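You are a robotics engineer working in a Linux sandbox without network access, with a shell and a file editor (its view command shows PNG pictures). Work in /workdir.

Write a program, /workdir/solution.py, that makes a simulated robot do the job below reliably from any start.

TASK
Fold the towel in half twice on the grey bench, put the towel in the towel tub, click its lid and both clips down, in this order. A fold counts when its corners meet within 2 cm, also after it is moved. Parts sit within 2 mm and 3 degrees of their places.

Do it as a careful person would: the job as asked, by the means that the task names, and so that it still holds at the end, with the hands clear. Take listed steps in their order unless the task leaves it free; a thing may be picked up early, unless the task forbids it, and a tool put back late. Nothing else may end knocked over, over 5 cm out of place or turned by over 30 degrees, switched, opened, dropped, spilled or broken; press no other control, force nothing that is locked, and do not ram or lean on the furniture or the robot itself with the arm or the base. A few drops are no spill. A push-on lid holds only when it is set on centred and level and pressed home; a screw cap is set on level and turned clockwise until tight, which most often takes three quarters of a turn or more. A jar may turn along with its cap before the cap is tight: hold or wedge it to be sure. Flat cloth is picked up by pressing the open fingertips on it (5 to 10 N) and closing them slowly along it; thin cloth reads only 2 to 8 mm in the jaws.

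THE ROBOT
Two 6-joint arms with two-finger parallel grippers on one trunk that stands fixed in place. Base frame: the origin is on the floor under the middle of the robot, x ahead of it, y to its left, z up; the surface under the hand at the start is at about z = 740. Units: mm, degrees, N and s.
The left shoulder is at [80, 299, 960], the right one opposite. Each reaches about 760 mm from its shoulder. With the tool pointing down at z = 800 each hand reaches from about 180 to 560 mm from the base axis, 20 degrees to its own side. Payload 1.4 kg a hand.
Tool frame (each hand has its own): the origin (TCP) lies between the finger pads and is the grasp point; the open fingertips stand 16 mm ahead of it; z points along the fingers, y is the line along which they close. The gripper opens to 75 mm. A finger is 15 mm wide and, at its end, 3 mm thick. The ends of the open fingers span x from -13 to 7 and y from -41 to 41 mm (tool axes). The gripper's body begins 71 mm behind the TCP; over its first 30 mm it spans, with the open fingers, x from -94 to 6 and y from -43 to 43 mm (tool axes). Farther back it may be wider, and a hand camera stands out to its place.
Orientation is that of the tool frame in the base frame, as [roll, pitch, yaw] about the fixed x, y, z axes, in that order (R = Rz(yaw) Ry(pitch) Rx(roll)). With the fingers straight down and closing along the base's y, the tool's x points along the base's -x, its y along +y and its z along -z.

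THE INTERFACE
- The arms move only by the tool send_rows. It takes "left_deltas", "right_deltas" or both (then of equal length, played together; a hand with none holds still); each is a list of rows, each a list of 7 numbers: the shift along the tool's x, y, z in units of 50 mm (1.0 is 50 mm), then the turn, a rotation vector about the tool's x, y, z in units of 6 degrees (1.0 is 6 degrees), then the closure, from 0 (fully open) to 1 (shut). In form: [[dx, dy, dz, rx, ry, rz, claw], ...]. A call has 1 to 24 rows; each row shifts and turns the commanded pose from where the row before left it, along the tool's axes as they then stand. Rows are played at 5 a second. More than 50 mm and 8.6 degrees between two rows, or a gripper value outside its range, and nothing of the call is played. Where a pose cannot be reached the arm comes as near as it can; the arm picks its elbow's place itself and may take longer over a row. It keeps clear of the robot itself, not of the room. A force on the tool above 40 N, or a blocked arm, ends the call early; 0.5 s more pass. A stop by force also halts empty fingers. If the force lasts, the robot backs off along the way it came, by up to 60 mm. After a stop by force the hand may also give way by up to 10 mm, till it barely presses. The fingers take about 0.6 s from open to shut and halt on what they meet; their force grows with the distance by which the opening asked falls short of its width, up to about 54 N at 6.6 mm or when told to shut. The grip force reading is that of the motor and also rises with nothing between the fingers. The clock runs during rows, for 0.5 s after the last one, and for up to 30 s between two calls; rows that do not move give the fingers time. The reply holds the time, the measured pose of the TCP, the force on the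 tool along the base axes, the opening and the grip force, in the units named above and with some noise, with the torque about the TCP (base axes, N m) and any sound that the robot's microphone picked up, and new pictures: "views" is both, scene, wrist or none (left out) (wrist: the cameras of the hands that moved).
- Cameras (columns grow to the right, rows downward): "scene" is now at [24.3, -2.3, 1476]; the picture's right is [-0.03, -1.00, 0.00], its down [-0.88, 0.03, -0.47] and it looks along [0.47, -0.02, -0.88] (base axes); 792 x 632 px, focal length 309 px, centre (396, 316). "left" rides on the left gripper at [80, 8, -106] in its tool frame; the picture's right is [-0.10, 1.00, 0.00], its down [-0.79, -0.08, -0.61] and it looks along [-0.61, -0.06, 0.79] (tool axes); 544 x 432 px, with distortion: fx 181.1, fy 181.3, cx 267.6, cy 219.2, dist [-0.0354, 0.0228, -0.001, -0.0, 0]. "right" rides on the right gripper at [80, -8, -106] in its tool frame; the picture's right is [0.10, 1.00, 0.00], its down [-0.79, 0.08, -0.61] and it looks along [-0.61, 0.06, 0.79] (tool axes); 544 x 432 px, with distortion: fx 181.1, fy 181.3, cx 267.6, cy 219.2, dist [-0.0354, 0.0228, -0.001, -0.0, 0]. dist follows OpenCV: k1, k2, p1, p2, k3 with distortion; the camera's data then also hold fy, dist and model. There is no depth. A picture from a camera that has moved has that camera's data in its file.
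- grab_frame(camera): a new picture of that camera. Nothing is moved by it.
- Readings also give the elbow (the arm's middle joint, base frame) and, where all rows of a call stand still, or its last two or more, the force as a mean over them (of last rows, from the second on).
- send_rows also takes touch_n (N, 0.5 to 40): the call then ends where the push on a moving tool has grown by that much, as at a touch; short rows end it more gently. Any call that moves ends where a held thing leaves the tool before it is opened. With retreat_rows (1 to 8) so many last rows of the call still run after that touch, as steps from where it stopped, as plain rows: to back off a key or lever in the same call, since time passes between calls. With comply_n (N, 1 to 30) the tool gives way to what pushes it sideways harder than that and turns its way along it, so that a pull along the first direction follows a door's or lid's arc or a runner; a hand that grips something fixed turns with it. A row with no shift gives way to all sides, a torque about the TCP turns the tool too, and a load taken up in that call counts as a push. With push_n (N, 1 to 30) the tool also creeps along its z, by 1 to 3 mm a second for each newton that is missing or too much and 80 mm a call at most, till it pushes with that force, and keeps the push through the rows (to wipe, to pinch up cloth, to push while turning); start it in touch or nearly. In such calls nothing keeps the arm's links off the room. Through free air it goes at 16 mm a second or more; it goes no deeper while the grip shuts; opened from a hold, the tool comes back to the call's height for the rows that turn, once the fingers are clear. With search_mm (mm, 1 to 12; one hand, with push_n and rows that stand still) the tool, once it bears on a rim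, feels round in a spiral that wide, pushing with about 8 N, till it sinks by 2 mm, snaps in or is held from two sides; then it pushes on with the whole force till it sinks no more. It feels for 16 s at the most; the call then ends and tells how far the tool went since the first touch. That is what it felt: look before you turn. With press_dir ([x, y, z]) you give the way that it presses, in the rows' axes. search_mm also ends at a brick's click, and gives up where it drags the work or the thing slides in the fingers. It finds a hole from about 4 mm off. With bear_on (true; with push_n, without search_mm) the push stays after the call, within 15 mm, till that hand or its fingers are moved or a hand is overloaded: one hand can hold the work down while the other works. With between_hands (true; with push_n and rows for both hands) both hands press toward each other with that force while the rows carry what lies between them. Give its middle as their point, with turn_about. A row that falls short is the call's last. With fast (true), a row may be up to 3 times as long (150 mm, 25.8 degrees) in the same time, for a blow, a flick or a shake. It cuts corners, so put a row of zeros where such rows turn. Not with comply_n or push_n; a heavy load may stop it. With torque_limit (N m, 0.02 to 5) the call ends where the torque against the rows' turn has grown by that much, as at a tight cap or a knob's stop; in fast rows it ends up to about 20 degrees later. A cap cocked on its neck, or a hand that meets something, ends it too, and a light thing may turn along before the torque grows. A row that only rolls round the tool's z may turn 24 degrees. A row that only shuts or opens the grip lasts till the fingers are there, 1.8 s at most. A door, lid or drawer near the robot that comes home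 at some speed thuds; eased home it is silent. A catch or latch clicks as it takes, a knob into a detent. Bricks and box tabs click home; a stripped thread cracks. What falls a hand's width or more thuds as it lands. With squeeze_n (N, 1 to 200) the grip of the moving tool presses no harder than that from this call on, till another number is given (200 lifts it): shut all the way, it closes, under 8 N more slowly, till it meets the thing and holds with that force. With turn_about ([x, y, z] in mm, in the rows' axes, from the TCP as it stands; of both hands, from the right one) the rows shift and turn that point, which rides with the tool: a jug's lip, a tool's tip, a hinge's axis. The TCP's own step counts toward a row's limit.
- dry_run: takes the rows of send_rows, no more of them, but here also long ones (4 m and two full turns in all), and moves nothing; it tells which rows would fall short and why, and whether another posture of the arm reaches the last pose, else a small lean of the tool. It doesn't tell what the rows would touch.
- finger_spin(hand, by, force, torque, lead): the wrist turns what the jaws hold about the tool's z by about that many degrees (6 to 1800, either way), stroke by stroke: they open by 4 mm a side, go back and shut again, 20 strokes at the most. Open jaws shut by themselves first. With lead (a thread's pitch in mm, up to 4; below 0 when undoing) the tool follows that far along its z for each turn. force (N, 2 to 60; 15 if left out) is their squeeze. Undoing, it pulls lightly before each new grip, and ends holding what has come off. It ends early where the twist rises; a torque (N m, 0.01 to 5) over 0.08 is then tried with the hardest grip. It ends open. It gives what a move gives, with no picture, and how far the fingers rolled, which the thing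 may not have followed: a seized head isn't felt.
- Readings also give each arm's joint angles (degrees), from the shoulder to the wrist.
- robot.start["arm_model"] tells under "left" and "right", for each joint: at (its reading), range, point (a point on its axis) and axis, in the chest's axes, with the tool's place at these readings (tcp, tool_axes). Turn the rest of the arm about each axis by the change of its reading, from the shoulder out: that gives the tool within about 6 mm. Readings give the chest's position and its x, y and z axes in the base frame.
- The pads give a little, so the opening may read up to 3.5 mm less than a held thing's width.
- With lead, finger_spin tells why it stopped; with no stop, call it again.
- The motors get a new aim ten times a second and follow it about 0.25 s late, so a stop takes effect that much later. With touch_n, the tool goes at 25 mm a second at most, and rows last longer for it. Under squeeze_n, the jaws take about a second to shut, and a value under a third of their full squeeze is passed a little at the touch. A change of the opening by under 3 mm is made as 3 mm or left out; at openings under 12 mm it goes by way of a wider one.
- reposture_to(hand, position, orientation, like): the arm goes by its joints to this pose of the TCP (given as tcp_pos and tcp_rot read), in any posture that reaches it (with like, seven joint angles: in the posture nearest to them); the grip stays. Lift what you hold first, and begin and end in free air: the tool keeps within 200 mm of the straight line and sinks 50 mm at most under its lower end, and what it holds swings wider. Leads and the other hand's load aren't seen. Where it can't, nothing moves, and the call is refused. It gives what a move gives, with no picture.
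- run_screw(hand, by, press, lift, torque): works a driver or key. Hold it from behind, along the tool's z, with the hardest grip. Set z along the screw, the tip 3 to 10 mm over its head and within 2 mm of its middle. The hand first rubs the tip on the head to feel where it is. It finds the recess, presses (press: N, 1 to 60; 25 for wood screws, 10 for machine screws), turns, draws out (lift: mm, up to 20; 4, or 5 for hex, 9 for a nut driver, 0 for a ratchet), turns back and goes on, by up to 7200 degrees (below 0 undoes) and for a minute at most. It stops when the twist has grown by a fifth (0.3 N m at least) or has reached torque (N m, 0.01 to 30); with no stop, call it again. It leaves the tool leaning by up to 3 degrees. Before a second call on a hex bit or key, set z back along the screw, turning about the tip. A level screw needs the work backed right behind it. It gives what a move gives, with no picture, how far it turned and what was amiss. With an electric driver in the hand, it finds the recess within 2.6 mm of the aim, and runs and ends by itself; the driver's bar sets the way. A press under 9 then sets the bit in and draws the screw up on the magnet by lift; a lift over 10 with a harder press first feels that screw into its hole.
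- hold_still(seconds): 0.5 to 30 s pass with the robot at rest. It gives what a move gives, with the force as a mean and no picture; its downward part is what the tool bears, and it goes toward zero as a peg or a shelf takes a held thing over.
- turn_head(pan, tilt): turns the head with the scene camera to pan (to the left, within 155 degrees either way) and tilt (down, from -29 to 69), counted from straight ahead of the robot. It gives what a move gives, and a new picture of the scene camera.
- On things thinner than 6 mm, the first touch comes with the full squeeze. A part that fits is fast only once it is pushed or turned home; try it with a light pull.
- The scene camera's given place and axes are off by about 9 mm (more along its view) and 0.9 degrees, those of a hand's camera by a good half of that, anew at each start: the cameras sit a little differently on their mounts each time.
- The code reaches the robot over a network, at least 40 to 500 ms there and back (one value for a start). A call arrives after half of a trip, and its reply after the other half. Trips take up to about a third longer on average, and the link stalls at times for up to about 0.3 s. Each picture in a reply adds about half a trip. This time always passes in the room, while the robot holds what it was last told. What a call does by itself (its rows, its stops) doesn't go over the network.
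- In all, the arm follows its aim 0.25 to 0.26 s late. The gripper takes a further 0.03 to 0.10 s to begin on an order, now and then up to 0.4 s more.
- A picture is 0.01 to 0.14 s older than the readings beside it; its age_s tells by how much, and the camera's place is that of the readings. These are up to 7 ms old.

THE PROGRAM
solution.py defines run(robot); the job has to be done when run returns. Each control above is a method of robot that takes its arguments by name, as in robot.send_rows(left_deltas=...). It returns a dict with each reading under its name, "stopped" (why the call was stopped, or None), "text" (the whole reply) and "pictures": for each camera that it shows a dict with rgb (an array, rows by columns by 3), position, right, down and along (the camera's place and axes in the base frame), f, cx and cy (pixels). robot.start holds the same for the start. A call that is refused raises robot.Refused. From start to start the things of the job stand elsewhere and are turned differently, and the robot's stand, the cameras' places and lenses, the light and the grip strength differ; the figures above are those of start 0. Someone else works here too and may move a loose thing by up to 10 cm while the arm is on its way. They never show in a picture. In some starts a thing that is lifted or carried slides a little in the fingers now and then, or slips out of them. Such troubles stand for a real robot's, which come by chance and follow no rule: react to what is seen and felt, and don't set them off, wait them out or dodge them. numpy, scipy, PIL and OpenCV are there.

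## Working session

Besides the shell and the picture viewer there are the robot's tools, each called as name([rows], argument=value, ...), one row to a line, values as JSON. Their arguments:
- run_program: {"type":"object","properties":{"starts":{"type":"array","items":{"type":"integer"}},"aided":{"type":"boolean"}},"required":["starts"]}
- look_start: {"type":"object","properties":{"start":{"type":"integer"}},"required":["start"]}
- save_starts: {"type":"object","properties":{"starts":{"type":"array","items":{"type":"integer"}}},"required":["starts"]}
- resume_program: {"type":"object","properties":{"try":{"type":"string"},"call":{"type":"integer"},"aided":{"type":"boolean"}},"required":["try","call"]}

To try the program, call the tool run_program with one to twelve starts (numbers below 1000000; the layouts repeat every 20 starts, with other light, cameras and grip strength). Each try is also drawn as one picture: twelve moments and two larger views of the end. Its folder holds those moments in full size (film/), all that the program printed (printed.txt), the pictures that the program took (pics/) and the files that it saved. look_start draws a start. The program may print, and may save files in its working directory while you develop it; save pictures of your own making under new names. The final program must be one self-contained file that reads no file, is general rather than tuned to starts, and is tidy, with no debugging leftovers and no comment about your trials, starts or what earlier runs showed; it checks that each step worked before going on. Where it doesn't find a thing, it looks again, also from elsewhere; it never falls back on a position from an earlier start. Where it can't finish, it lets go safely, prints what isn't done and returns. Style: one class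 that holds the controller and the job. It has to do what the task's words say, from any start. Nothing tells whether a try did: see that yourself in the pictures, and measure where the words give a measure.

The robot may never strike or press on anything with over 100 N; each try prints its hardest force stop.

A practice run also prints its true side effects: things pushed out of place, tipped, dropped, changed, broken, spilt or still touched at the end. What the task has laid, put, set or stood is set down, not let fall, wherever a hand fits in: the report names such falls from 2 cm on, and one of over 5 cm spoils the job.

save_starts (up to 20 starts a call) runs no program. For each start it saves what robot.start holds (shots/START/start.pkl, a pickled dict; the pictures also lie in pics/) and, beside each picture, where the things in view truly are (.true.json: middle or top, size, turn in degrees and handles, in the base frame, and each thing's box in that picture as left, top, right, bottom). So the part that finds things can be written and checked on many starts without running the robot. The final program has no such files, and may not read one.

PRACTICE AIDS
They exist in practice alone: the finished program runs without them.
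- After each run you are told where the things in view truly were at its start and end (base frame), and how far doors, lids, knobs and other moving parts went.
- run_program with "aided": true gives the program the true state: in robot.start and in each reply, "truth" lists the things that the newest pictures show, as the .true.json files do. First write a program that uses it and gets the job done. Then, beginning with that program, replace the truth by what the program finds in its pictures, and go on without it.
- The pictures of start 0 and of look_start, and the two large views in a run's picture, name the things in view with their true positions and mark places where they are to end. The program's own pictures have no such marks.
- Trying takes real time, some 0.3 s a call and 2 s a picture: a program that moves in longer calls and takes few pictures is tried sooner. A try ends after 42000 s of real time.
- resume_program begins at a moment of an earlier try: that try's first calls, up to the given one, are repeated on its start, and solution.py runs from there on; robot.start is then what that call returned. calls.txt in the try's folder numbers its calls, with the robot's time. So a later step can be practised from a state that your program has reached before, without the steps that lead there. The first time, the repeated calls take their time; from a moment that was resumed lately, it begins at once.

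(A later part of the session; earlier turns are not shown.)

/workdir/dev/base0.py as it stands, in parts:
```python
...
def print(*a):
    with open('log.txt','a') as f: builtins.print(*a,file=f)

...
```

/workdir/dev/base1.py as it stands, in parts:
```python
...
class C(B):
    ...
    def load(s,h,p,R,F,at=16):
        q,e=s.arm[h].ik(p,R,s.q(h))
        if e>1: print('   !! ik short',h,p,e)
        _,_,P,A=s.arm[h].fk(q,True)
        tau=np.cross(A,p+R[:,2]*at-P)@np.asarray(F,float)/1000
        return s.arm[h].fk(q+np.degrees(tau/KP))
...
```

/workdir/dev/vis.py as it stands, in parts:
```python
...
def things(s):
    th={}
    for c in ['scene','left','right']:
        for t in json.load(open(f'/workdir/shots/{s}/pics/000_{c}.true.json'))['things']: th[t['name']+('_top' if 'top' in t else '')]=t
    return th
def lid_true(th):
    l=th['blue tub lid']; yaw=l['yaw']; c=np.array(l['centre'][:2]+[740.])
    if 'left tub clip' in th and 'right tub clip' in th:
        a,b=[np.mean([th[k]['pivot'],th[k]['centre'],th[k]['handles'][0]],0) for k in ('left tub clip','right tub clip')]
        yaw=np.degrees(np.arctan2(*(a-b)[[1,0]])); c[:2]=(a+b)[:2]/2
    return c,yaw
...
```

View /workdir/pics/z.png

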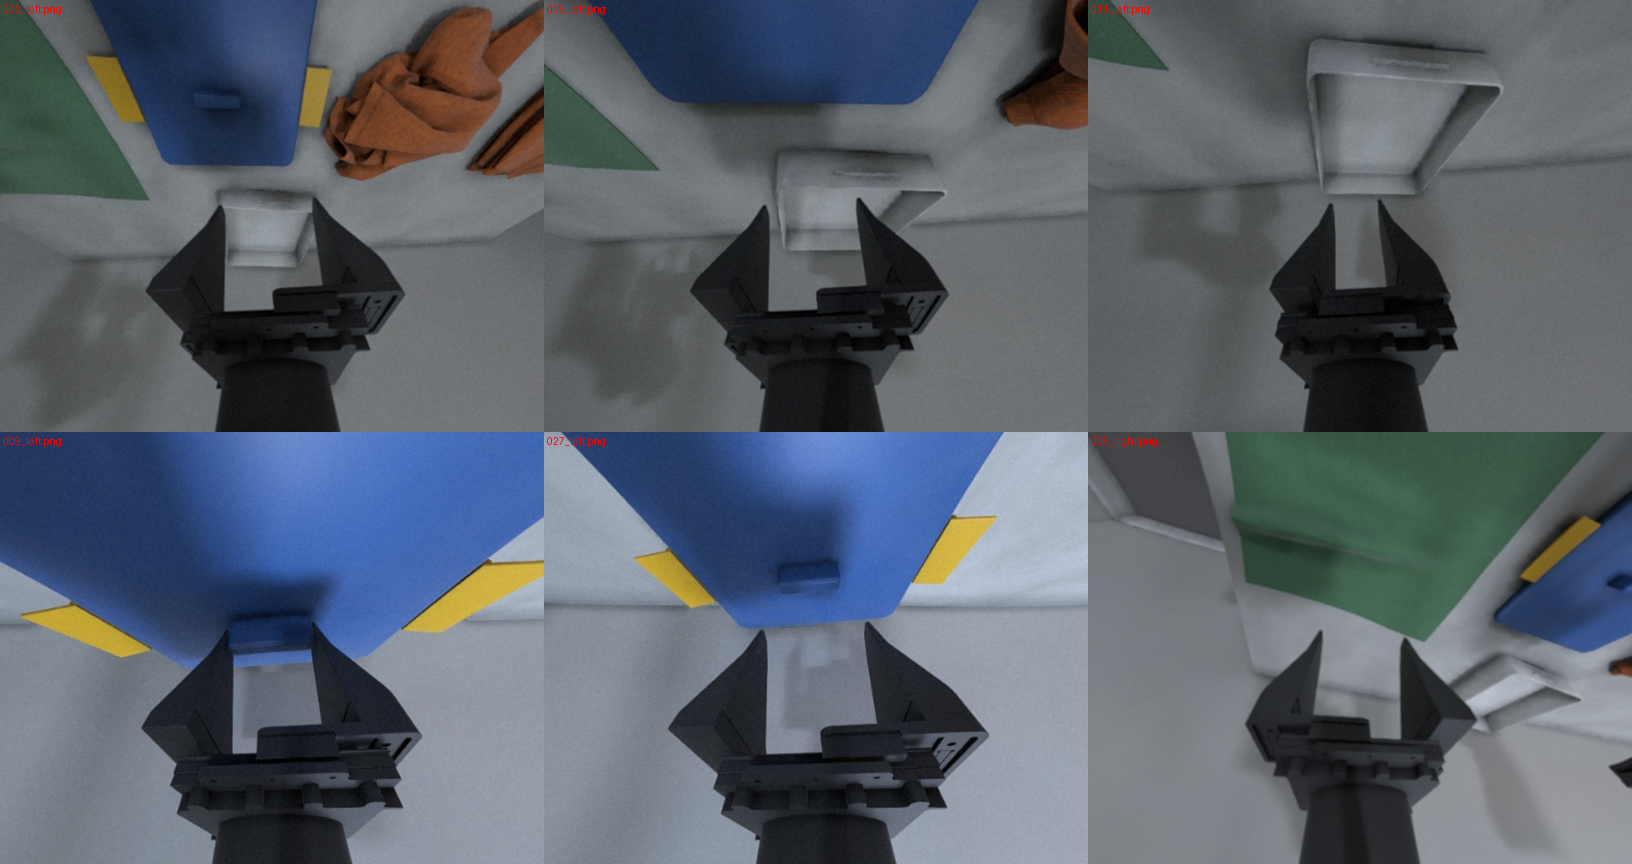

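```bash
cd /workdir/dev; python3 - <<'E'
import pickle,numpy as np
side,M,X=pickle.load(open('grip.pkl','rb'))
for s,m in zip(side,M): print('    (%d, '%s+', '.join('%.1f'%v for v in m.ravel())+'),')
print(X[::2].mean(0).round(2),X[1::2].mean(0).round(2),X.std(0).round(2))
E
```

```text
    (-1, 5.8, -44.2, -9.8, 6.9, -62.6, -57.7),
    (-1, -7.3, -37.6, 13.5, -68.0, -41.2, -50.4),
    (-1, 2.1, -61.8, -61.5, -48.6, -61.8, -61.4),
    (-1, 5.3, -41.5, 9.6, 5.4, -43.4, -1.4),
    (1, 5.1, 44.6, -9.3, 5.4, 60.0, -47.5),
    (1, -6.0, 37.0, 13.2, -54.7, 39.8, -38.4),
    (1, 3.1, 62.5, -53.2, 2.7, 62.7, -68.1),
    (1, -10.5, 69.7, -61.9, -59.8, 69.8, -61.8),
    (1, 5.5, 40.7, 11.9, 5.4, 43.5, -3.0),
    (1, 6.2, 24.2, -63.3, 7.0, 4.6, -63.8),
    (1, 3.3, 2.3, -68.2, -0.1, 2.1, -74.7),
    (0, -84.3, -45.1, -36.0, -91.1, -10.5, -32.8),
    (0, -25.5, -36.9, -85.0, -53.5, -37.1, -84.8),
    (0, -23.4, 53.5, -72.1, -21.8, 52.8, -74.1),
[-0.18 -0.31  0.3  -0.02 -0.   -0.09] [-0.82  0.08 -0.2   0.   -0.01  0.1 ] [4.1  2.89 4.48 0.31 0.38 0.31]
```

```bash
cd /workdir/dev; cat > core.py <<'E'
"""Fold the towel twice, put it in its tub, and close the tub's lid and both clips."""
import cv2
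import numpy as np
from scipy import ndimage
from scipy.linalg import block_diag
from scipy.spatial.transform import Rotation

HANDS = ("left", "right")
X, Y, Z = np.eye(3)
DOWN = np.diag([-1.0, 1.0, -1.0])

# The robot. Lengths are in mm, angles in degrees, forces in N.
JOINTS = [0, 1, 3, 4, 5, 6]
STIFFNESS = np.array([80, 80, 80, 10, 10, 10]) * 1000 * np.pi / 180
TIP = 16.0
FULL_OPENING = 75.0
CAMERA_MOUNT = {"left": (79.53, 7.81, -105.61), "right": (79.56, -7.79, -106.62)}
# Edges of a gripper that its own camera sees: the jaw they ride on, and their ends (tool frame, open).
GRIPPER_EDGES = np.array([
    (-1, 5.8, -44.2, -9.8, 6.9, -62.6, -57.7), (-1, -7.3, -37.6, 13.5, -68.0, -41.2, -50.4),
    (-1, 2.1, -61.8, -61.5, -48.6, -61.8, -61.4), (-1, 5.3, -41.5, 9.6, 5.4, -43.4, -1.4),
    (1, 5.1, 44.6, -9.3, 5.4, 60.0, -47.5), (1, -6.0, 37.0, 13.2, -54.7, 39.8, -38.4),
    (1, 3.1, 62.5, -53.2, 2.7, 62.7, -68.1), (1, -10.5, 69.7, -61.9, -59.8, 69.8, -61.8),
    (1, 5.5, 40.7, 11.9, 5.4, 43.5, -3.0), (1, 6.2, 24.2, -63.3, 7.0, 4.6, -63.8),
    (1, 3.3, 2.3, -68.2, -0.1, 2.1, -74.7), (0, -84.3, -45.1, -36.0, -91.1, -10.5, -32.8),
    (0, -25.5, -36.9, -85.0, -53.5, -37.1, -84.8)])

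# The things of the job.
BENCH = 740.0
LID_SIZE = (234.0, 218.0, 16.0)
LID_PROFILE = ((0, 2), (0, 10), (1, 12), (3, 13))
TUB_SIZE = (226.0, 210.0, 13.0)
TUB_HEIGHT = 58.0

# What is estimated from the pictures, with how far each figure may be off before any is seen.
ARM_DOUBT = (1.0, 1.5, 2.0, 2.0, 1.5, 2.5, 0.5, 0.5, 0.5, 0.5)
DOUBTS = {"scene": (10, 10, 14, 1, 1, 1), "left": ARM_DOUBT, "right": ARM_DOUBT,
          "lid": (40, 40, 0.1, 0.05, 0.05, 8), "tub": (40, 40, 8), "towel": (40,) * 8}
JOINT_PLAY = 0.2


class Failed(Exception):
    """A step of the job could not be done."""


def unit(v):
    v = np.asarray(v, float)
    return v / (np.linalg.norm(v, axis=-1, keepdims=True) + 1e-12)


def turned(vector):
    """The rotation matrix of a rotation vector in degrees."""
    return cv2.Rodrigues(np.radians(np.asarray(vector, float)))[0]


def turn_of(matrix):
    """The rotation vector, in degrees, of a rotation matrix."""
    return np.degrees(Rotation.from_matrix(matrix).as_rotvec())


def heading(v):
    return np.degrees(np.arctan2(v[1], v[0]))


def toward(angle):
    return np.array([np.cos(np.radians(angle)), np.sin(np.radians(angle)), 0.0])


def wrapped(angle, period):
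    return (angle + period / 2) % period - period / 2


def facing(yaw=0.0, tilt=0.0, way=0.0):
    """Fingers down and turned by yaw, then swung by tilt toward the heading `way`."""
    return turned(toward(way - 90) * tilt) @ turned(Z * yaw) @ DOWN


def over(point, height):
    return np.array([point[0], point[1], BENCH + height])


def rounded_rectangle(length, width, radius, per_side=24):
    """Points round a rounded rectangle, and their outward normals."""
    points, normals = [], []
    for k in range(4):
        a, b = (length, width) if k % 2 == 0 else (width, length)
        quarter = turned(Z * 90 * k)
        for t in np.linspace(-1, 1, per_side):
            points.append(quarter @ [a / 2, t * (b / 2 - radius), 0])
            normals.append(quarter @ X)
        for angle in (18, 36, 54, 72):
            points.append(quarter @ ([a / 2 - radius, b / 2 - radius, 0] + radius * toward(angle)))
            normals.append(quarter @ toward(angle))
    return np.array(points), np.array(normals)


def project(cam, points):
    local = (np.asarray(points, float) - cam["p"]) @ cam["R"]
    depth = np.maximum(local[..., 2], 1.0)
    x, y = local[..., 0] / depth, local[..., 1] / depth
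    k1, k2, p1, p2, _ = cam["D"]
    r = x * x + y * y
    gain = 1 + k1 * r + k2 * r * r
    u = x * gain + 2 * p1 * x * y + p2 * (r + 2 * x * x)
    v = y * gain + p1 * (r + 2 * y * y) + 2 * p2 * x * y
    return np.stack([u, v], -1) * np.diag(cam["K"])[:2] + cam["K"][:2, 2]


def on_plane(cam, pixels, z):
    """Where the rays through these pixels meet the level plane at z."""
    flat = cv2.undistortPointsIter(np.asarray(pixels, float).reshape(-1, 1, 2), cam["K"], cam["D"],
                                   None, None, (3, 30, 1e-6)).reshape(-1, 2)
    rays = np.c_[flat, np.ones(len(flat))] @ cam["R"].T
    return cam["p"] + rays * ((z - cam["p"][2]) / np.minimum(rays[:, 2], -0.01))[:, None]


def sample(image, pixels):
    if image.ndim == 3:
        return np.stack([sample(image[..., k], pixels) for k in range(3)], -1)
    return ndimage.map_coordinates(image, [pixels[..., 1], pixels[..., 0]], order=1, mode="nearest")


def in_picture(cam, pixels, margin=4):
    size = np.array(cam["image"].shape[1::-1])
    return ((pixels > margin) & (pixels < size - 1 - margin)).all(-1)


def white_balanced(rgb):
    """The picture with its grey parts made neutral and brought to a brightness of about 128."""
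    image = rgb.astype(np.float32)
    some = image[::3, ::3].reshape(-1, 3)
    level = some.mean(1)
    grey = some[(level > 60) & (some.max(1) < 250) & (np.ptp(some, axis=1) < 0.25 * level)]
    if len(grey) < 100:
        return image
    cast = np.median(grey / grey.mean(1, keepdims=True), 0)
    return image / cast * np.float32(128 / np.median(grey))


def tint(colours, name):
    """How much of the named colour each pixel has; over 1 where it plainly has it."""
    r, g, b = np.moveaxis(colours + 4, -1, 0)
    if name == "green":
        return np.minimum((g / r - 1) / 0.2, (g / b - 1) / 0.1)
    if name == "blue":
        return np.minimum(np.minimum((b / r - 1) / 0.4, (b / g - 1) / 0.2), (b - r) / 18)
    return np.minimum(np.minimum((g / b - 1) / 0.4, (g / r - 0.6) / 0.08), r / g)


def peak(strength, offsets, border):
    """The offset of each row's highest value, between samples, and that value (0 where it is no peak)."""
    j = strength[:, border:-border].argmax(1) + border
    before, top, after = (strength[np.arange(len(j)), j + k] for k in (-1, 0, 1))
    shift = np.clip(0.5 * (before - after) / (before - 2 * top + after - 1e-9), -1, 1)
    return offsets[j] + shift * (offsets[1] - offsets[0]), top * (top >= np.maximum(before, after))


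def across(cam, points, tangents):
    """The pixels of points on an outline that runs anticlockwise, and its outward normals in the picture."""
    pixels = project(cam, points)
    along = unit(project(cam, points + tangents) - pixels)
    return pixels, along[:, ::-1] * [-1, 1]


def colour_edges(cam, pixels, normals, reach, colour):
    """Where, along each normal, the colour gives way to the grey of bench, wall or tub."""
    offsets = np.arange(-reach - 3, reach + 3.1, 0.5)
    strips = sample(cam["image"], pixels[:, None] + normals[:, None] * offsets[:, None])
    chroma = strips @ {"blue": (-1, 0, 1), "green": (-0.6, 1, -0.4), "yellow": (0.5, 0.5, -1)}[colour]
    offset, strength = peak(-ndimage.gaussian_filter1d(chroma, 1.6, axis=1, order=1), offsets, 6)
    found = pixels + normals * offset[:, None]
    inner, outer = sample(cam["image"], found - 3 * normals), sample(cam["image"], found + 3.5 * normals)
    grey = (np.ptp(outer, axis=1) < 0.2 * outer.mean(1)) & (outer.mean(1) > 60)
    return found, (strength > 0) & (tint(inner, colour) > 1) & grey & in_picture(cam, found)


def robust_step(misses, x, active, prior, information, tolerance):
    """One linearised, outlier-proof least-squares step; gives the new x, its information, and the misses."""
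    r = misses(x)
    slopes = np.zeros((len(r), len(x)))
    for k in active:
        slopes[:, k] = (misses(x + 1e-3 * (np.arange(len(x)) == k)) - r) / 1e-3
    step = np.zeros(len(x))
    for width in tolerance * np.array([8, 4, 2, 1.5, 1, 1, 1]):
        weighted = slopes.T / (1 + ((r + slopes @ step) / width) ** 2) ** 2
        total = weighted @ slopes + information
        step = -np.linalg.solve(total, weighted @ r + information @ (x - prior))
    return x + step, total, r + slopes @ step


class TowelPacker:
    """The controller and the job. Poses are those of the fingertips, where they truly are."""

    def __init__(self, robot):
        self.robot = robot
        self.reply = robot.start
        chest = np.array(robot.start["chest position"], float)
        self.arms = {}
        for hand in HANDS:
            model = robot.start["arm_model"][hand]
            axes = turned(turn_of(np.array(model["tool_axes"]).T))
            self.arms[hand] = dict(
                at=np.array(model["at"])[JOINTS], range=np.array(model["range"])[JOINTS],
                points=np.array(model["point"])[JOINTS] + chest, axes=unit(model["axis"])[JOINTS],
                tip=model["tcp"] + chest + TIP * axes[:, 2], R=axes)
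        ends = np.cumsum([len(d) for d in DOUBTS.values()])
        self.slots = {name: np.arange(end - len(DOUBTS[name]), end) for name, end in zip(DOUBTS, ends)}
        self.state = np.zeros(ends[-1])
        self.covariance = np.diag(np.concatenate(list(DOUBTS.values())) ** 2.0)
        self.mounts, self.sent, self.aim = {}, {}, {}
        self.heard = []
        for hand in HANDS:
            self.take_over(hand, robot.start[hand + "_opening"])

    # ---- Kinematics ----

    def forward(self, hand, q):
        """The fingertips' pose at these joint angles, with each joint's point and axis."""
        arm = self.arms[hand]
        R, shift, points, axes = np.eye(3), np.zeros(3), [], []
        for point, axis, angle in zip(arm["points"], arm["axes"], q - arm["at"]):
            points.append(R @ point + shift)
            axes.append(R @ axis)
            R = R @ turned(axis * angle)
            shift = points[-1] - R @ point
        return R @ arm["tip"] + shift, R @ arm["R"], np.array(points), np.array(axes)

    def inverse(self, hand, p, R, q):
        """The joint angles near q that give this pose, and by how much they miss it."""
        for _ in range(40):
            now, axes_now, points, axes = self.forward(hand, q)
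            miss = np.r_[p - now, 200 * np.radians(turn_of(R @ axes_now.T))]
            if np.linalg.norm(miss) < 0.03:
                break
            slopes = np.vstack([np.cross(axes, now - points).T, 200 * axes.T])
            step = np.degrees(np.linalg.solve(slopes.T @ slopes + 25 * np.eye(6), slopes.T @ miss))
            q = np.clip(q + step * min(1, 20 / np.abs(step).max()), *self.arms[hand]["range"].T)
        return q, np.linalg.norm(miss)

    def read_pose(self, hand):
        R = Rotation.from_euler("xyz", self.reply[hand + "_tcp_rot"], degrees=True).as_matrix()
        return self.reply[hand + "_tcp_pos"] + TIP * R[:, 2], R

    def joints(self, hand):
        return self.inverse(hand, *self.read_pose(hand), np.array(self.reply[hand + "_joint angles"])[JOINTS])[0]

    def joint_errors(self, hand, q, state):
        """True joint angles less the read ones: an offset each, and a sag under the arm's weight."""
        tip, R, points, axes = self.forward(hand, q)
        levers = -np.cross(axes, tip - R @ [40, 0, 120] - points)[1:5, 2] / [300, 300, 100, 100]
        figures = state[self.slots[hand]]
        return figures[:6] + np.r_[0, figures[6:] * levers, 0]

    def pose(self, hand):
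        q = self.joints(hand)
        return self.forward(hand, q + self.joint_errors(hand, q, self.state))[:2]

    # ---- Motion ----

    def take_over(self, hand, opening):
        """Go on from where the hand is, as the robot does at the start and after a stop."""
        self.sent[hand] = self.read_pose(hand)
        p, R = self.pose(hand)
        self.aim[hand] = dict(p=p, R=R, opening=opening, force=np.zeros(3), trim=np.zeros(6))

    def order(self, hand, aim, q):
        """The pose to ask for so that the soft arm stands at the aim and pushes with the aim's force."""
        q, _ = self.inverse(hand, aim["p"], aim["R"], q)
        tip, _, points, axes = self.forward(hand, q)
        wound = np.cross(axes, tip - points) @ aim["force"] / STIFFNESS
        return self.forward(hand, q - self.joint_errors(hand, q, self.state) + wound + aim["trim"])[:2], q

    def move(self, step=30.0, turn=7.0, hold=0, **paths):
        """Lead the named hands through their waypoints; what a waypoint leaves out stays. False if cut short."""
        paths = {hand: path if isinstance(path, list) else [path] for hand, path in paths.items()}
        aims = [{hand: self.aim[hand] for hand in paths}]
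        for k in range(max(map(len, paths.values()))):
            old = aims[-1]
            new = {hand: {**old[hand], **path[min(k, len(path) - 1)]} for hand, path in paths.items()}
            turns = {hand: turn_of(new[hand]["R"] @ old[hand]["R"].T) for hand in paths}
            count = int(np.ceil(max(max(np.linalg.norm(new[h]["p"] - old[h]["p"]) / step,
                                        np.linalg.norm(new[h]["force"] - old[h]["force"]) / 2.0,
                                        np.linalg.norm(turns[h]) / turn, 1) for h in paths) - 1e-6))
            for t in np.arange(1, count + 1) / count:
                aims.append({h: {key: turned(turns[h] * t) @ value if key == "R" else value + (new[h][key] - value) * t
                                 for key, value in old[h].items()} for h in paths})
        aims = aims[1:] + aims[-1:] * hold
        return all(self.play(aims[k:k + 24]) for k in range(0, len(aims), 24))

    def play(self, aims):
        rows = {}
        for hand in aims[0]:
            q, rows[hand + "_deltas"] = self.joints(hand), []
            p, R = self.sent[hand]
            for aim in aims:
                (to_p, to_R), q = self.order(hand, aim[hand], q)
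                shift, turn = R.T @ (to_p - TIP * to_R[:, 2] - p) + TIP * Z, turn_of(R.T @ to_R)
                part = 1 / max(1, np.linalg.norm(shift) / 49.5, np.linalg.norm(turn) / 8.5)
                claw = np.clip(1 - aim[hand]["opening"] / FULL_OPENING, 0, 1)
                rows[hand + "_deltas"].append(np.r_[shift * part / 50, turn * part / 6, claw].tolist())
                tcp, R = p + R @ (shift * part - TIP * Z), R @ turned(turn * part)
                p = tcp + TIP * R[:, 2]
            self.sent[hand], self.aim[hand] = (p, R), aims[-1][hand]
        self.reply = self.robot.send_rows(**rows)
        self.heard += [line for line in self.reply["text"].splitlines() if "heard" in line]
        if self.reply["stopped"] or "out of reach" in self.reply["text"]:
            for hand in aims[0]:
                self.take_over(hand, self.aim[hand]["opening"])
            return False
        return True

    # ---- Cameras ----

    def view(self, name, picture=None):
        """A picture of the named camera, a new one unless it is given, with what is needed to place it."""
        picture = picture or self.robot.grab_frame(camera=name)["pictures"][name]
        K = np.array([[picture["f"], 0, picture["cx"]], [0, picture.get("fy", picture["f"]), picture["cy"]], [0, 0, 1]])
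        R = turned(turn_of(np.array([picture["right"], picture["down"], picture["along"]]).T))
        view = dict(name=name, K=K, D=np.array(picture.get("dist", [0] * 5), float), R=R,
                    p=np.array(picture["position"], float), image=white_balanced(picture["rgb"]))
        if name in HANDS:
            view.update(q=self.joints(name), play=np.zeros(6))
            if name not in self.mounts:
                self.find_mount(view)
        return view

    def camera(self, view, state=None):
        """The view, placed where its camera truly was."""
        state = np.r_[self.state, view.get("play", np.zeros(6))] if state is None else state
        name = view["name"]
        if name == "scene":
            error = state[self.slots[name]]
            return {**view, "p": view["p"] + view["R"] @ error[:3], "R": view["R"] @ turned(error[3:])}
        p, R = self.forward(name, view["q"] + self.joint_errors(name, view["q"], state) + state[-6:])[:2]
        return {**view, "p": p + R @ self.mounts[name][0], "R": R @ self.mounts[name][1]}

    def find_mount(self, view):
        """Find how a hand's camera sits on it from the edges of the gripper in its picture."""
        hand = view["name"]
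        R, p = self.read_pose(hand)[1].T @ view["R"], np.array(CAMERA_MOUNT[hand])
        jaws = GRIPPER_EDGES[:, :1] * Y * (self.reply[hand + "_opening"] - FULL_OPENING) / 2
        first, last = GRIPPER_EDGES[:, 1:4] + jaws, GRIPPER_EDGES[:, 4:] + jaws
        points, tangents = np.linspace(first, last, 7).reshape(-1, 3), np.tile(unit(last - first), (7, 1))
        image = np.sqrt(view["image"] * 255)

        def placed(x):
            return {**view, "p": p + x[:3], "R": turned(x[3:]) @ R}

        normals = across(placed(np.zeros(6)), points, tangents)[1]
        down, right = np.gradient(cv2.GaussianBlur(image, (0, 0), 1.5), axis=(0, 1))
        shifts = np.stack(np.meshgrid(*[np.arange(-12, 12.1, 1.2)] * 3), -1).reshape(-1, 3)
        pixels = np.rint(project(placed(np.zeros(6)), points - shifts[:, None])).astype(int)
        u, v = np.moveaxis(np.clip(pixels, 0, np.array(image.shape[1::-1]) - 1), -1, 0)
        contrast = np.linalg.norm(right[v, u] * normals[:, :1] + down[v, u] * normals[:, 1:], axis=-1)
        x = np.r_[shifts[np.minimum(contrast, 15).sum(1).argmax()], 0, 0, 0]
        for reach in (4, 3, 2, 1.5):
            pixels, normals = across(placed(x), points, tangents)
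            offsets = np.arange(-reach - 2, reach + 2.1, 0.5)
            strips = sample(image, pixels[:, None] + normals[:, None] * offsets[:, None])
            slope = np.linalg.norm(ndimage.gaussian_filter1d(strips, 1.6, axis=1, order=1), axis=-1)
            offset, strength = peak(slope, offsets, 4)
            x = robust_step(lambda x: (((project(placed(x), points) - pixels) * normals).sum(1) - offset)[strength > 3] * 2,
                            x, range(6), 0, np.diag(np.array([4, 4, 4, 0.35, 0.35, 0.35]) ** -2.0), reach)[0]
        self.mounts[hand] = (placed(x)["p"] - TIP * Z, placed(x)["R"])

    def blob(self, view, colour, height):
        """The outline of the largest patch of this colour, laid on the plane so high over the bench."""
        mask = (tint(cv2.GaussianBlur(view["image"], (0, 0), 0.8), colour) > 1).astype(np.uint8)
        mask = cv2.morphologyEx(mask, cv2.MORPH_OPEN, np.ones((3, 3), np.uint8))
        patches = cv2.findContours(mask, cv2.RETR_EXTERNAL, cv2.CHAIN_APPROX_NONE)[0]
        if not patches or max(map(cv2.contourArea, patches)) < 150:
            return None
        outline = max(patches, key=cv2.contourArea)[:, 0]
        return on_plane(self.camera(view), outline, BENCH + height)[:, :2].astype(np.float32)

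    # ---- The estimate of cameras, arms and things ----

    def suppose(self, name, value, doubt=None):
        """Forget what was known of a thing, and start again from a rough place."""
        slot = self.slots[name]
        self.state[slot] = value
        self.covariance[slot, :] = self.covariance[:, slot] = 0
        self.covariance[slot, slot] = np.square(doubt or DOUBTS[name])

    def lid_pose(self, state=None):
        """The middle of the lid's underside, and its axes, of which x runs from clip to clip."""
        x, y, height, roll, pitch, yaw = (self.state if state is None else state)[self.slots["lid"]]
        return over((x, y), height), turned((roll, pitch, 0)) @ turned(Z * yaw)

    def lid_edges(self, cam, state, reach):
        ring, outward = rounded_rectangle(*LID_SIZE)
        rings = np.array([ring - outward * inset + Z * height for inset, height in LID_PROFILE])
        p, R = self.lid_pose(state)
        normals = across(cam, rings[0] @ R.T + p, np.cross(Z, outward) @ R.T)[1]
        outermost = (project(cam, rings @ R.T + p) * normals).sum(2).argmax(0)
        local = rings[outermost, np.arange(len(ring))]

        def model(state):
            p, R = self.lid_pose(state)
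            return local @ R.T + p

        return model, normals, *colour_edges(cam, project(cam, model(state)), normals, reach, "blue"), 1.0

    def towel_edges(self, cam, state, reach):
        def model(state, ahead=0.0):
            corners = np.c_[state[self.slots["towel"]].reshape(4, 2), np.full(4, BENCH + 1.5)]
            t = np.linspace(0.04, 0.96, 20)[:, None, None] + ahead
            return (corners + (np.roll(corners, -1, 0) - corners) * t).reshape(-1, 3)

        pixels, normals = across(cam, model(state), model(state, 0.003) - model(state))
        return model, normals, *colour_edges(cam, pixels, normals, reach, "green"), 4.0

    def refine(self, view, things, reaches=(12, 6, 3, 2)):
        """Fit the things' outlines to a picture and learn from it. Gives the share of each outline that fits."""
        prior = np.r_[self.state, np.zeros(6)]
        information = block_diag(np.linalg.inv(self.covariance), np.eye(6) / JOINT_PLAY ** 2)
        active = np.concatenate([self.slots[name] for name in (view["name"], *things)] + [len(self.state) + np.arange(6)])
        state = prior
        for reach in reaches:
            cam, parts = self.camera(view, state), []
            for name in things:
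                model, normals, found, good, roughness = getattr(self, name + "_edges")(cam, state, reach)
                points = model(state)
                per_mm = np.linalg.norm([((project(cam, points + axis) - project(cam, points)) * normals).sum(1)
                                         for axis in (X, Y, Z)], axis=0)
                parts.append((model, good, found[good], (normals / np.hypot(1.0, roughness * per_mm)[:, None])[good]))

            def misses(state):
                cam = self.camera(view, state)
                return np.concatenate([((project(cam, model(state)[good]) - found) * scaled).sum(1)
                                       for model, good, found, scaled in parts])

            state, total, rest = robust_step(misses, state, active, prior, information, max(reach / 4, 0.8))
        self.state, view["play"] = state[:-6], state[-6:]
        self.covariance = np.linalg.inv(total)[:-6, :-6]
        rests = np.split(rest, np.cumsum([part[1].sum() for part in parts]))
        return [(np.abs(r) < 0.7).sum() / len(part[1]) for r, part in zip(rests, parts)]

    def sight_lid(self, view, height=0.0):
        """The lid's rough place and turn in a picture, or None."""
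        outline = self.blob(view, "blue", height + 10)
        if outline is None or not 0.6 < cv2.contourArea(outline) / (LID_SIZE[0] * LID_SIZE[1]) < 1.4:
            return None
        centre, _, yaw = cv2.minAreaRect(outline)
        cam, yellow = self.camera(view), tint(view["image"], "yellow").clip(0, 1)
        patch = np.array([(side * x, y, 0) for side in (-1, 1) for x in range(110, 155, 4) for y in (-20, 0, 20)])
        yaw = max((yaw, yaw + 90), key=lambda a: sample(
            yellow, project(cam, patch @ turned(Z * a).T + over(centre, height + 12))).sum())
        return np.array([*centre, height, 0, 0, yaw])

    def sight_towel(self, view):
        """The corners of the spread towel in a picture, anticlockwise from the near right one, or None."""
        outline = self.blob(view, "green", 2)
        if outline is None:
            return None
        box = cv2.boxPoints(cv2.minAreaRect(outline))
        corners = np.array([outline[np.linalg.norm(outline - corner, axis=1).argmin()] for corner in box], float)
        return corners[np.argsort([heading(corner - box.mean(0)) for corner in box])]
E
cat > a6.py <<'E'
from core import *
import pickle,time,sys,json
np.set_printoptions(precision=1,suppress=True,linewidth=200)
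from vis import things,lid_true
class Rb: pass
for s in (0,5,7,9):
    L=pickle.load(open(f'/workdir/runs/006_start{s}/log.pkl','rb')); rb=Rb(); rb.start=L[0][2]; b=TowelPacker(rb)
    th=things(s); pos,yaw=lid_true(th); tc=np.array(th['towel']['own_corners'])[:,:2]
    v0={h:b.view(h,rb.start['pictures'][h]) for h in HANDS}
    b.reply=L[1][2]; v=b.view('scene',b.reply['pictures']['scene'])
    b.suppose('lid',b.sight_lid(v)); b.suppose('towel',b.sight_towel(v).ravel())
    def err(): l=b.state[b.slots['lid']]; return np.r_[l[:2]-pos[:2],wrapped(l[5]-yaw,180)],(b.state[b.slots['towel']].reshape(4,2)-tc).ravel()
    print(s,np.round(b.refine(v,('lid','towel'),(4,2,2)),2),*err())
    V=[v0['left'],v0['right']]
    for t,c,r in L[2:]:
        b.reply=r
        V+=[b.view(h,r['pictures'][h]) for h in HANDS if h in r['pictures']]
    out={h:[] for h in HANDS}
    for i,v in enumerate(V):
        h=v['name']; t0=time.time()
        def tip(): c=b.camera(v); R=c['R']@b.mounts[h][1].T; return c['p']-R@b.mounts[h][0],R
        p0,R0=tip(); f=b.refine(v,('lid','towel'),(25,15,8,4,2) if i<4 else (12,6,3,2)); p1,R1=tip()
        out[h].append('%.1f/%.1f(%d,%d)'%(np.linalg.norm(p1-p0),np.linalg.norm(turn_of(R1@R0.T)),f[0]*100,f[1]*100))
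        if i in(1,3,7): print('  ',i,*err())
    for h in HANDS: print('  ',h,*out[h]); print('    ',b.state[b.slots[h]],np.sqrt(np.diag(b.covariance))[b.slots[h]].round(2).tolist())
    print('  end',*err(),b.state[:6],time.time()-t0)
    for t,c,r in L[2:]:
        if 'scene' in r['pictures']:
            v=b.view('scene',r['pictures']['scene']); print('     ',np.round(b.refine(v,('lid','towel')),2).tolist(),b.state[:6],err()[0])
E
python3 a6.py
```

```text
0 [0.8 0.8] [4.5 7.2 0.4] [13.8  3.4 -3.3  5.1  4.8  8.8  4.6  5.4]
   1 [3.1 0.8 0.4] [13.2 -3.7 -5.6 -2.4  3.8  1.8  3.3 -0.7]
   3 [2.4 0.4 0.3] [12.1 -4.  -7.1 -3.1  3.3  1.4  2.5 -0.7]
   7 [-1.1  1.9  0.5] [ 10.8  -2.  -10.4   0.4   0.3   4.1  -0.4   0.7]
   left 3.8/0.9(74,52) 1.8/0.5(50,40) 2.3/0.1(33,35) 2.9/0.3(63,53) 3.7/0.5(51,48) 1.5/0.3(49,60) 2.3/0.2(25,25) 1.3/0.2(0,13) 1.2/0.2(53,0) 1.1/0.1(38,0) 0.7/0.2(36,0) 2.1/0.3(4,68) 1.4/0.1(7,26) 0.6/0.1(49,36)
     [-0.5 -1.3  0.7  0.7  0.3 -1.1  0.3  0.1  0.3  0.3] [0.27, 0.56, 0.53, 0.21, 0.14, 0.18, 0.33, 0.45, 0.32, 0.42]
   right 4.6/2.9(65,81) 1.9/0.2(23,50) 1.1/0.2(16,50) 1.8/0.5(43,43) 0.9/0.1(14,53) 1.6/0.3(55,48) 1.0/0.2(0,16) 2.2/0.3(31,31) 0.7/0.1(0,40) 0.6/0.1(0,25) 3.1/0.3(50,27) 0.3/0.1(0,37) 0.4/0.0(0,20) 0.7/0.1(23,47)
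     [ 1.1 -0.9  0.1 -0.5  1.4 -1.5  0.3  0.1  0.2  0. ] [0.22, 0.71, 0.86, 0.47, 0.16, 0.23, 0.33, 0.47, 0.34, 0.47]
  end [-4.9  3.6  0.8] [ 10.8  -0.9 -12.8   3.1  -2.3   7.1  -3.3   2.1] [  5.6   2.  -17.2   0.2  -0.2  -0.4] 0.09104156494140625
      [0.81, 0.85] [  5.8   3.1 -17.4   0.3  -0.2  -0.4] [-4.8  3.6  0.8]
      [0.79, 0.81] [  3.6   6.2 -15.9   0.6   0.1   0.2] [-1.1  1.5  0.2]
      [0.82, 0.85] [  3.4   5.4 -15.5   0.6   0.2   0.2] [0.4 1.  0.1]
5 [0.8 0.9] [-11.5   0.6   0.2] [ -1.9  -7.6 -23.   -5.6 -10.1  -0.4 -12.5  -2.3]
   1 [ 7.3  0.5 -0.6] [ 10.4  -5.4 -10.7  -6.7   5.2  -2.9   3.5  -1.1]
   3 [ 7.1  2.3 -0.6] [ 10.1  -3.4 -11.8  -4.8   5.1  -1.6   3.3   1. ]
   7 [ 6.1  3.  -0.5] [ 10.2  -2.9 -12.2  -3.5   4.8  -0.4   2.7   1.9]
   left 3.6/1.3(65,58) 2.5/0.2(50,41) 1.2/0.3(41,37) 0.8/0.3(49,45) 4.1/0.6(52,45) 1.9/0.5(50,52) 4.8/0.5(27,17) 1.0/0.1(0,7) 2.8/0.3(52,0) 3.0/0.4(35,0) 2.1/0.3(39,0) 4.0/0.6(8,60) 1.8/0.2(13,21) 0.6/0.2(49,41)
     [-0.4  0.1 -0.9  0.8  0.1  1.2  0.1  0.   0.2  0.4] [0.24, 0.53, 0.54, 0.24, 0.13, 0.17, 0.33, 0.46, 0.32, 0.43]
   right 7.8/4.1(75,76) 0.8/0.2(32,56) 0.5/0.1(33,55) 1.3/0.2(35,56) 2.5/0.4(24,56) 1.2/0.2(58,58) 0.7/0.1(0,18) 3.0/0.5(34,35) 2.1/0.3(0,41) 0.4/0.1(0,26) 5.1/0.6(56,43) 1.9/0.4(0,38) 0.8/0.1(0,20) 0.5/0.1(30,53)
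     [ 0.3 -1.3  0.7 -0.3  1.8 -3.4  0.4  0.1  0.2  0. ] [0.21, 0.65, 0.77, 0.43, 0.17, 0.22, 0.32, 0.47, 0.36, 0.47]
  end [ 2.2  0.9 -0.1] [ 10.5  -5.6 -14.4  -4.    1.7  -0.9   0.5  -0.4] [ 3.8 -7.1  6.5  0.4 -0.3  0.6] 0.11037635803222656
      [0.83, 0.86] [ 4.3 -7.7  6.5  0.4 -0.3  0.6] [ 2.3  0.9 -0.1]
      [0.83, 0.86] [ 3.9 -5.2  7.7  0.6 -0.3  0.6] [ 3.   0.4 -0.1]
      [0.75, 0.85] [ 4.3 -7.   8.7  0.5 -0.3  0.7] [ 4.4  0.7 -0.2]
7 [0.8 0.8] [ 4.9 -2.2  0.2] [15.9 -8.5 -4.9 -7.9  6.1 -2.   4.3 -3.7]
   1 [11.4  0.1 -0.5] [18.3 -3.9 -4.6 -6.2 10.2 -1.7  8.8 -0.2]
   3 [12.3  0.9 -0.3] [21.  -2.9 -2.4 -4.1 11.8  0.1 10.2  0.7]
   7 [13.   0.2 -0.4] [21.3 -3.1 -3.2 -4.9 12.1 -0.7 10.6  0.5]
   left 12.2/3.2(75,65) 0.6/0.2(45,32) 2.7/0.2(31,27) 2.1/0.2(63,47) 2.0/0.3(52,45) 0.8/0.1(35,50) 2.2/0.2(22,22) 0.9/0.2(0,10) 1.0/0.2(50,0) 1.6/0.3(38,0) 1.5/0.3(39,0) 2.5/0.3(2,55) 2.4/0.2(6,26) 1.3/0.2(42,31)
     [ 0.  -1.3 -0.  -2.4  0.1  0.   0.7  0.1  0.2  0.3] [0.25, 0.57, 0.58, 0.25, 0.15, 0.19, 0.29, 0.46, 0.3, 0.43]
   right 6.7/4.0(74,72) 2.4/0.3(33,47) 1.3/0.1(23,46) 2.5/0.3(37,45) 1.7/0.3(24,48) 0.9/0.1(58,42) 0.8/0.1(0,18) 2.1/0.4(35,30) 0.7/0.1(0,43) 1.2/0.2(0,26) 3.6/0.3(59,25) 0.8/0.2(0,40) 0.5/0.1(0,25) 0.8/0.2(34,46)
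     [-0.3 -0.7 -0.5 -1.3 -0.4 -3.8  0.4  0.1  0.2  0.1] [0.24, 0.71, 0.82, 0.44, 0.15, 0.21, 0.33, 0.46, 0.34, 0.47]
  end [10.5 -0.2 -0.3] [19.9 -4.2 -6.4 -4.5  9.9 -0.7  8.5  0.2] [ 0.8 -1.4  5.1  0.5 -0.3  0.6] 0.10881185531616211
      [0.83, 0.78] [ 0.9 -0.1  5.   0.6 -0.3  0.6] [10.5 -0.2 -0.3]
      [0.82, 0.78] [ 1.7  0.8  4.4  0.6 -0.5  0.2] [8.3 1.  0.1]
      [0.83, 0.78] [ 2.3  1.9  4.   0.6 -0.6  0.2] [7.6 1.3 0.2]
9 [0.8 0.9] [-9.2  5.3  0.2] [  1.4  -2.9 -19.5  -2.5  -7.9   4.1  -9.9   3.1]
   1 [0.6 2.3 0.7] [16.1 -7.4 -2.5 -6.5  4.7  2.3  1.9  0.3]
   3 [-8.2  1.8  1. ] [11.9 -7.6 -9.8 -2.9 -4.7  3.6 -5.3  0. ]
   7 [-8.5  1.8  0.9] [ 11.4  -7.  -10.6  -2.3  -5.5   3.9  -6.    0.8]
   left 12.7/2.9(76,66) 7.9/1.5(52,43) 0.9/0.2(50,48) 0.8/0.2(60,58) 0.9/0.3(62,73) 3.1/0.3(48,58) 1.1/0.1(36,50) 1.4/0.2(24,45) 2.4/0.3(55,0) 2.6/0.3(41,0) 1.8/0.3(39,0) 3.1/0.4(16,76) 1.1/0.3(16,75) 1.8/0.3(31,80)
     [-1.2 -0.3 -0.1  3.3 -0.   1.5  0.2  0.1  0.3  0.2] [0.31, 0.59, 0.6, 0.24, 0.11, 0.18, 0.36, 0.46, 0.34, 0.44]
   right 9.0/6.5(59,76) 13.7/2.3(11,51) 5.3/1.2(16,51) 0.0/0.0(0,0) 0.5/0.0(0,1) 18.5/2.4(38,52) 7.8/0.9(2,11) 4.0/0.5(1,10) 0.6/0.1(0,18) 0.6/0.1(0,26) 2.5/0.5(22,41) 4.3/0.8(0,25) 1.3/0.2(0,25) 0.0/0.0(0,0)
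     [ 2.1 -2.2  5.  -6.   0.5 -3.8 -1.6  0.6 -0.1  0.5] [0.26, 0.72, 0.92, 0.54, 0.19, 0.27, 0.35, 0.48, 0.4, 0.47]
  end [-13.7   5.5   1. ] [  7.9  -1.  -16.    4.6 -11.1   8.7 -10.9   4.7] [ 7.5  4.6  1.1  0.8 -0.7 -0.6] 0.08676457405090332
      [0.79, 0.86] [ 7.5  5.2  1.1  0.8 -0.7 -0.6] [-13.6   5.6   1. ]
      [0.52, 0.82] [ 7.   9.1  2.5  1.1 -0.5 -0.2] [-11.1   3.4   0.5]
      [0.43, 0.38] [ 6.5 10.5  2.9  1.2 -0.4 -0.2] [-9.7  2.2  0.5]
```

```bash
cd /workdir/dev; cat > a7.py <<'E'
from core import *
import pickle
np.set_printoptions(precision=1,suppress=True,linewidth=200)
class Rb: pass
def top(c,x0,x1,y0,y1,z=741.5,k=1):
    gy,gx=np.meshgrid(np.arange(y1,y0,-1/k),np.arange(x1,x0,-1/k)); uv=project(c,np.stack([gx,gy,np.full_like(gx,z)],-1)).astype(np.float32)
    return cv2.remap(c['image'],uv[...,0],uv[...,1],cv2.INTER_CUBIC).clip(0,255).astype(np.uint8)
if __name__=='__main__':
    L=pickle.load(open(f'/workdir/runs/006_start9/log.pkl','rb')); rb=Rb(); rb.start=L[0][2]; b=TowelPacker(rb)
    old=None
    for t,c,r in L:
        n={x['name']:x['centre'] for x in r.get('truth') or [] if x['name'] in('towel','blue tub lid')}
        if n!=old and len(n)==2: print(r['t'],n); old=n
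    v0={h:b.view(h,rb.start['pictures'][h]) for h in HANDS}
    b.reply=L[1][2]; v=b.view('scene',b.reply['pictures']['scene'])
    cv2.imwrite('/workdir/pics/z.png',np.hstack([top(b.camera(w),250,700,-260,500) for w in (v,v0['right'])])[...,::-1])
E
python3 a7.py
```

```text
0.0 {'towel': [477.0, -39.0, 742.0], 'blue tub lid': [384.0, 353.0, 758.0]}
```

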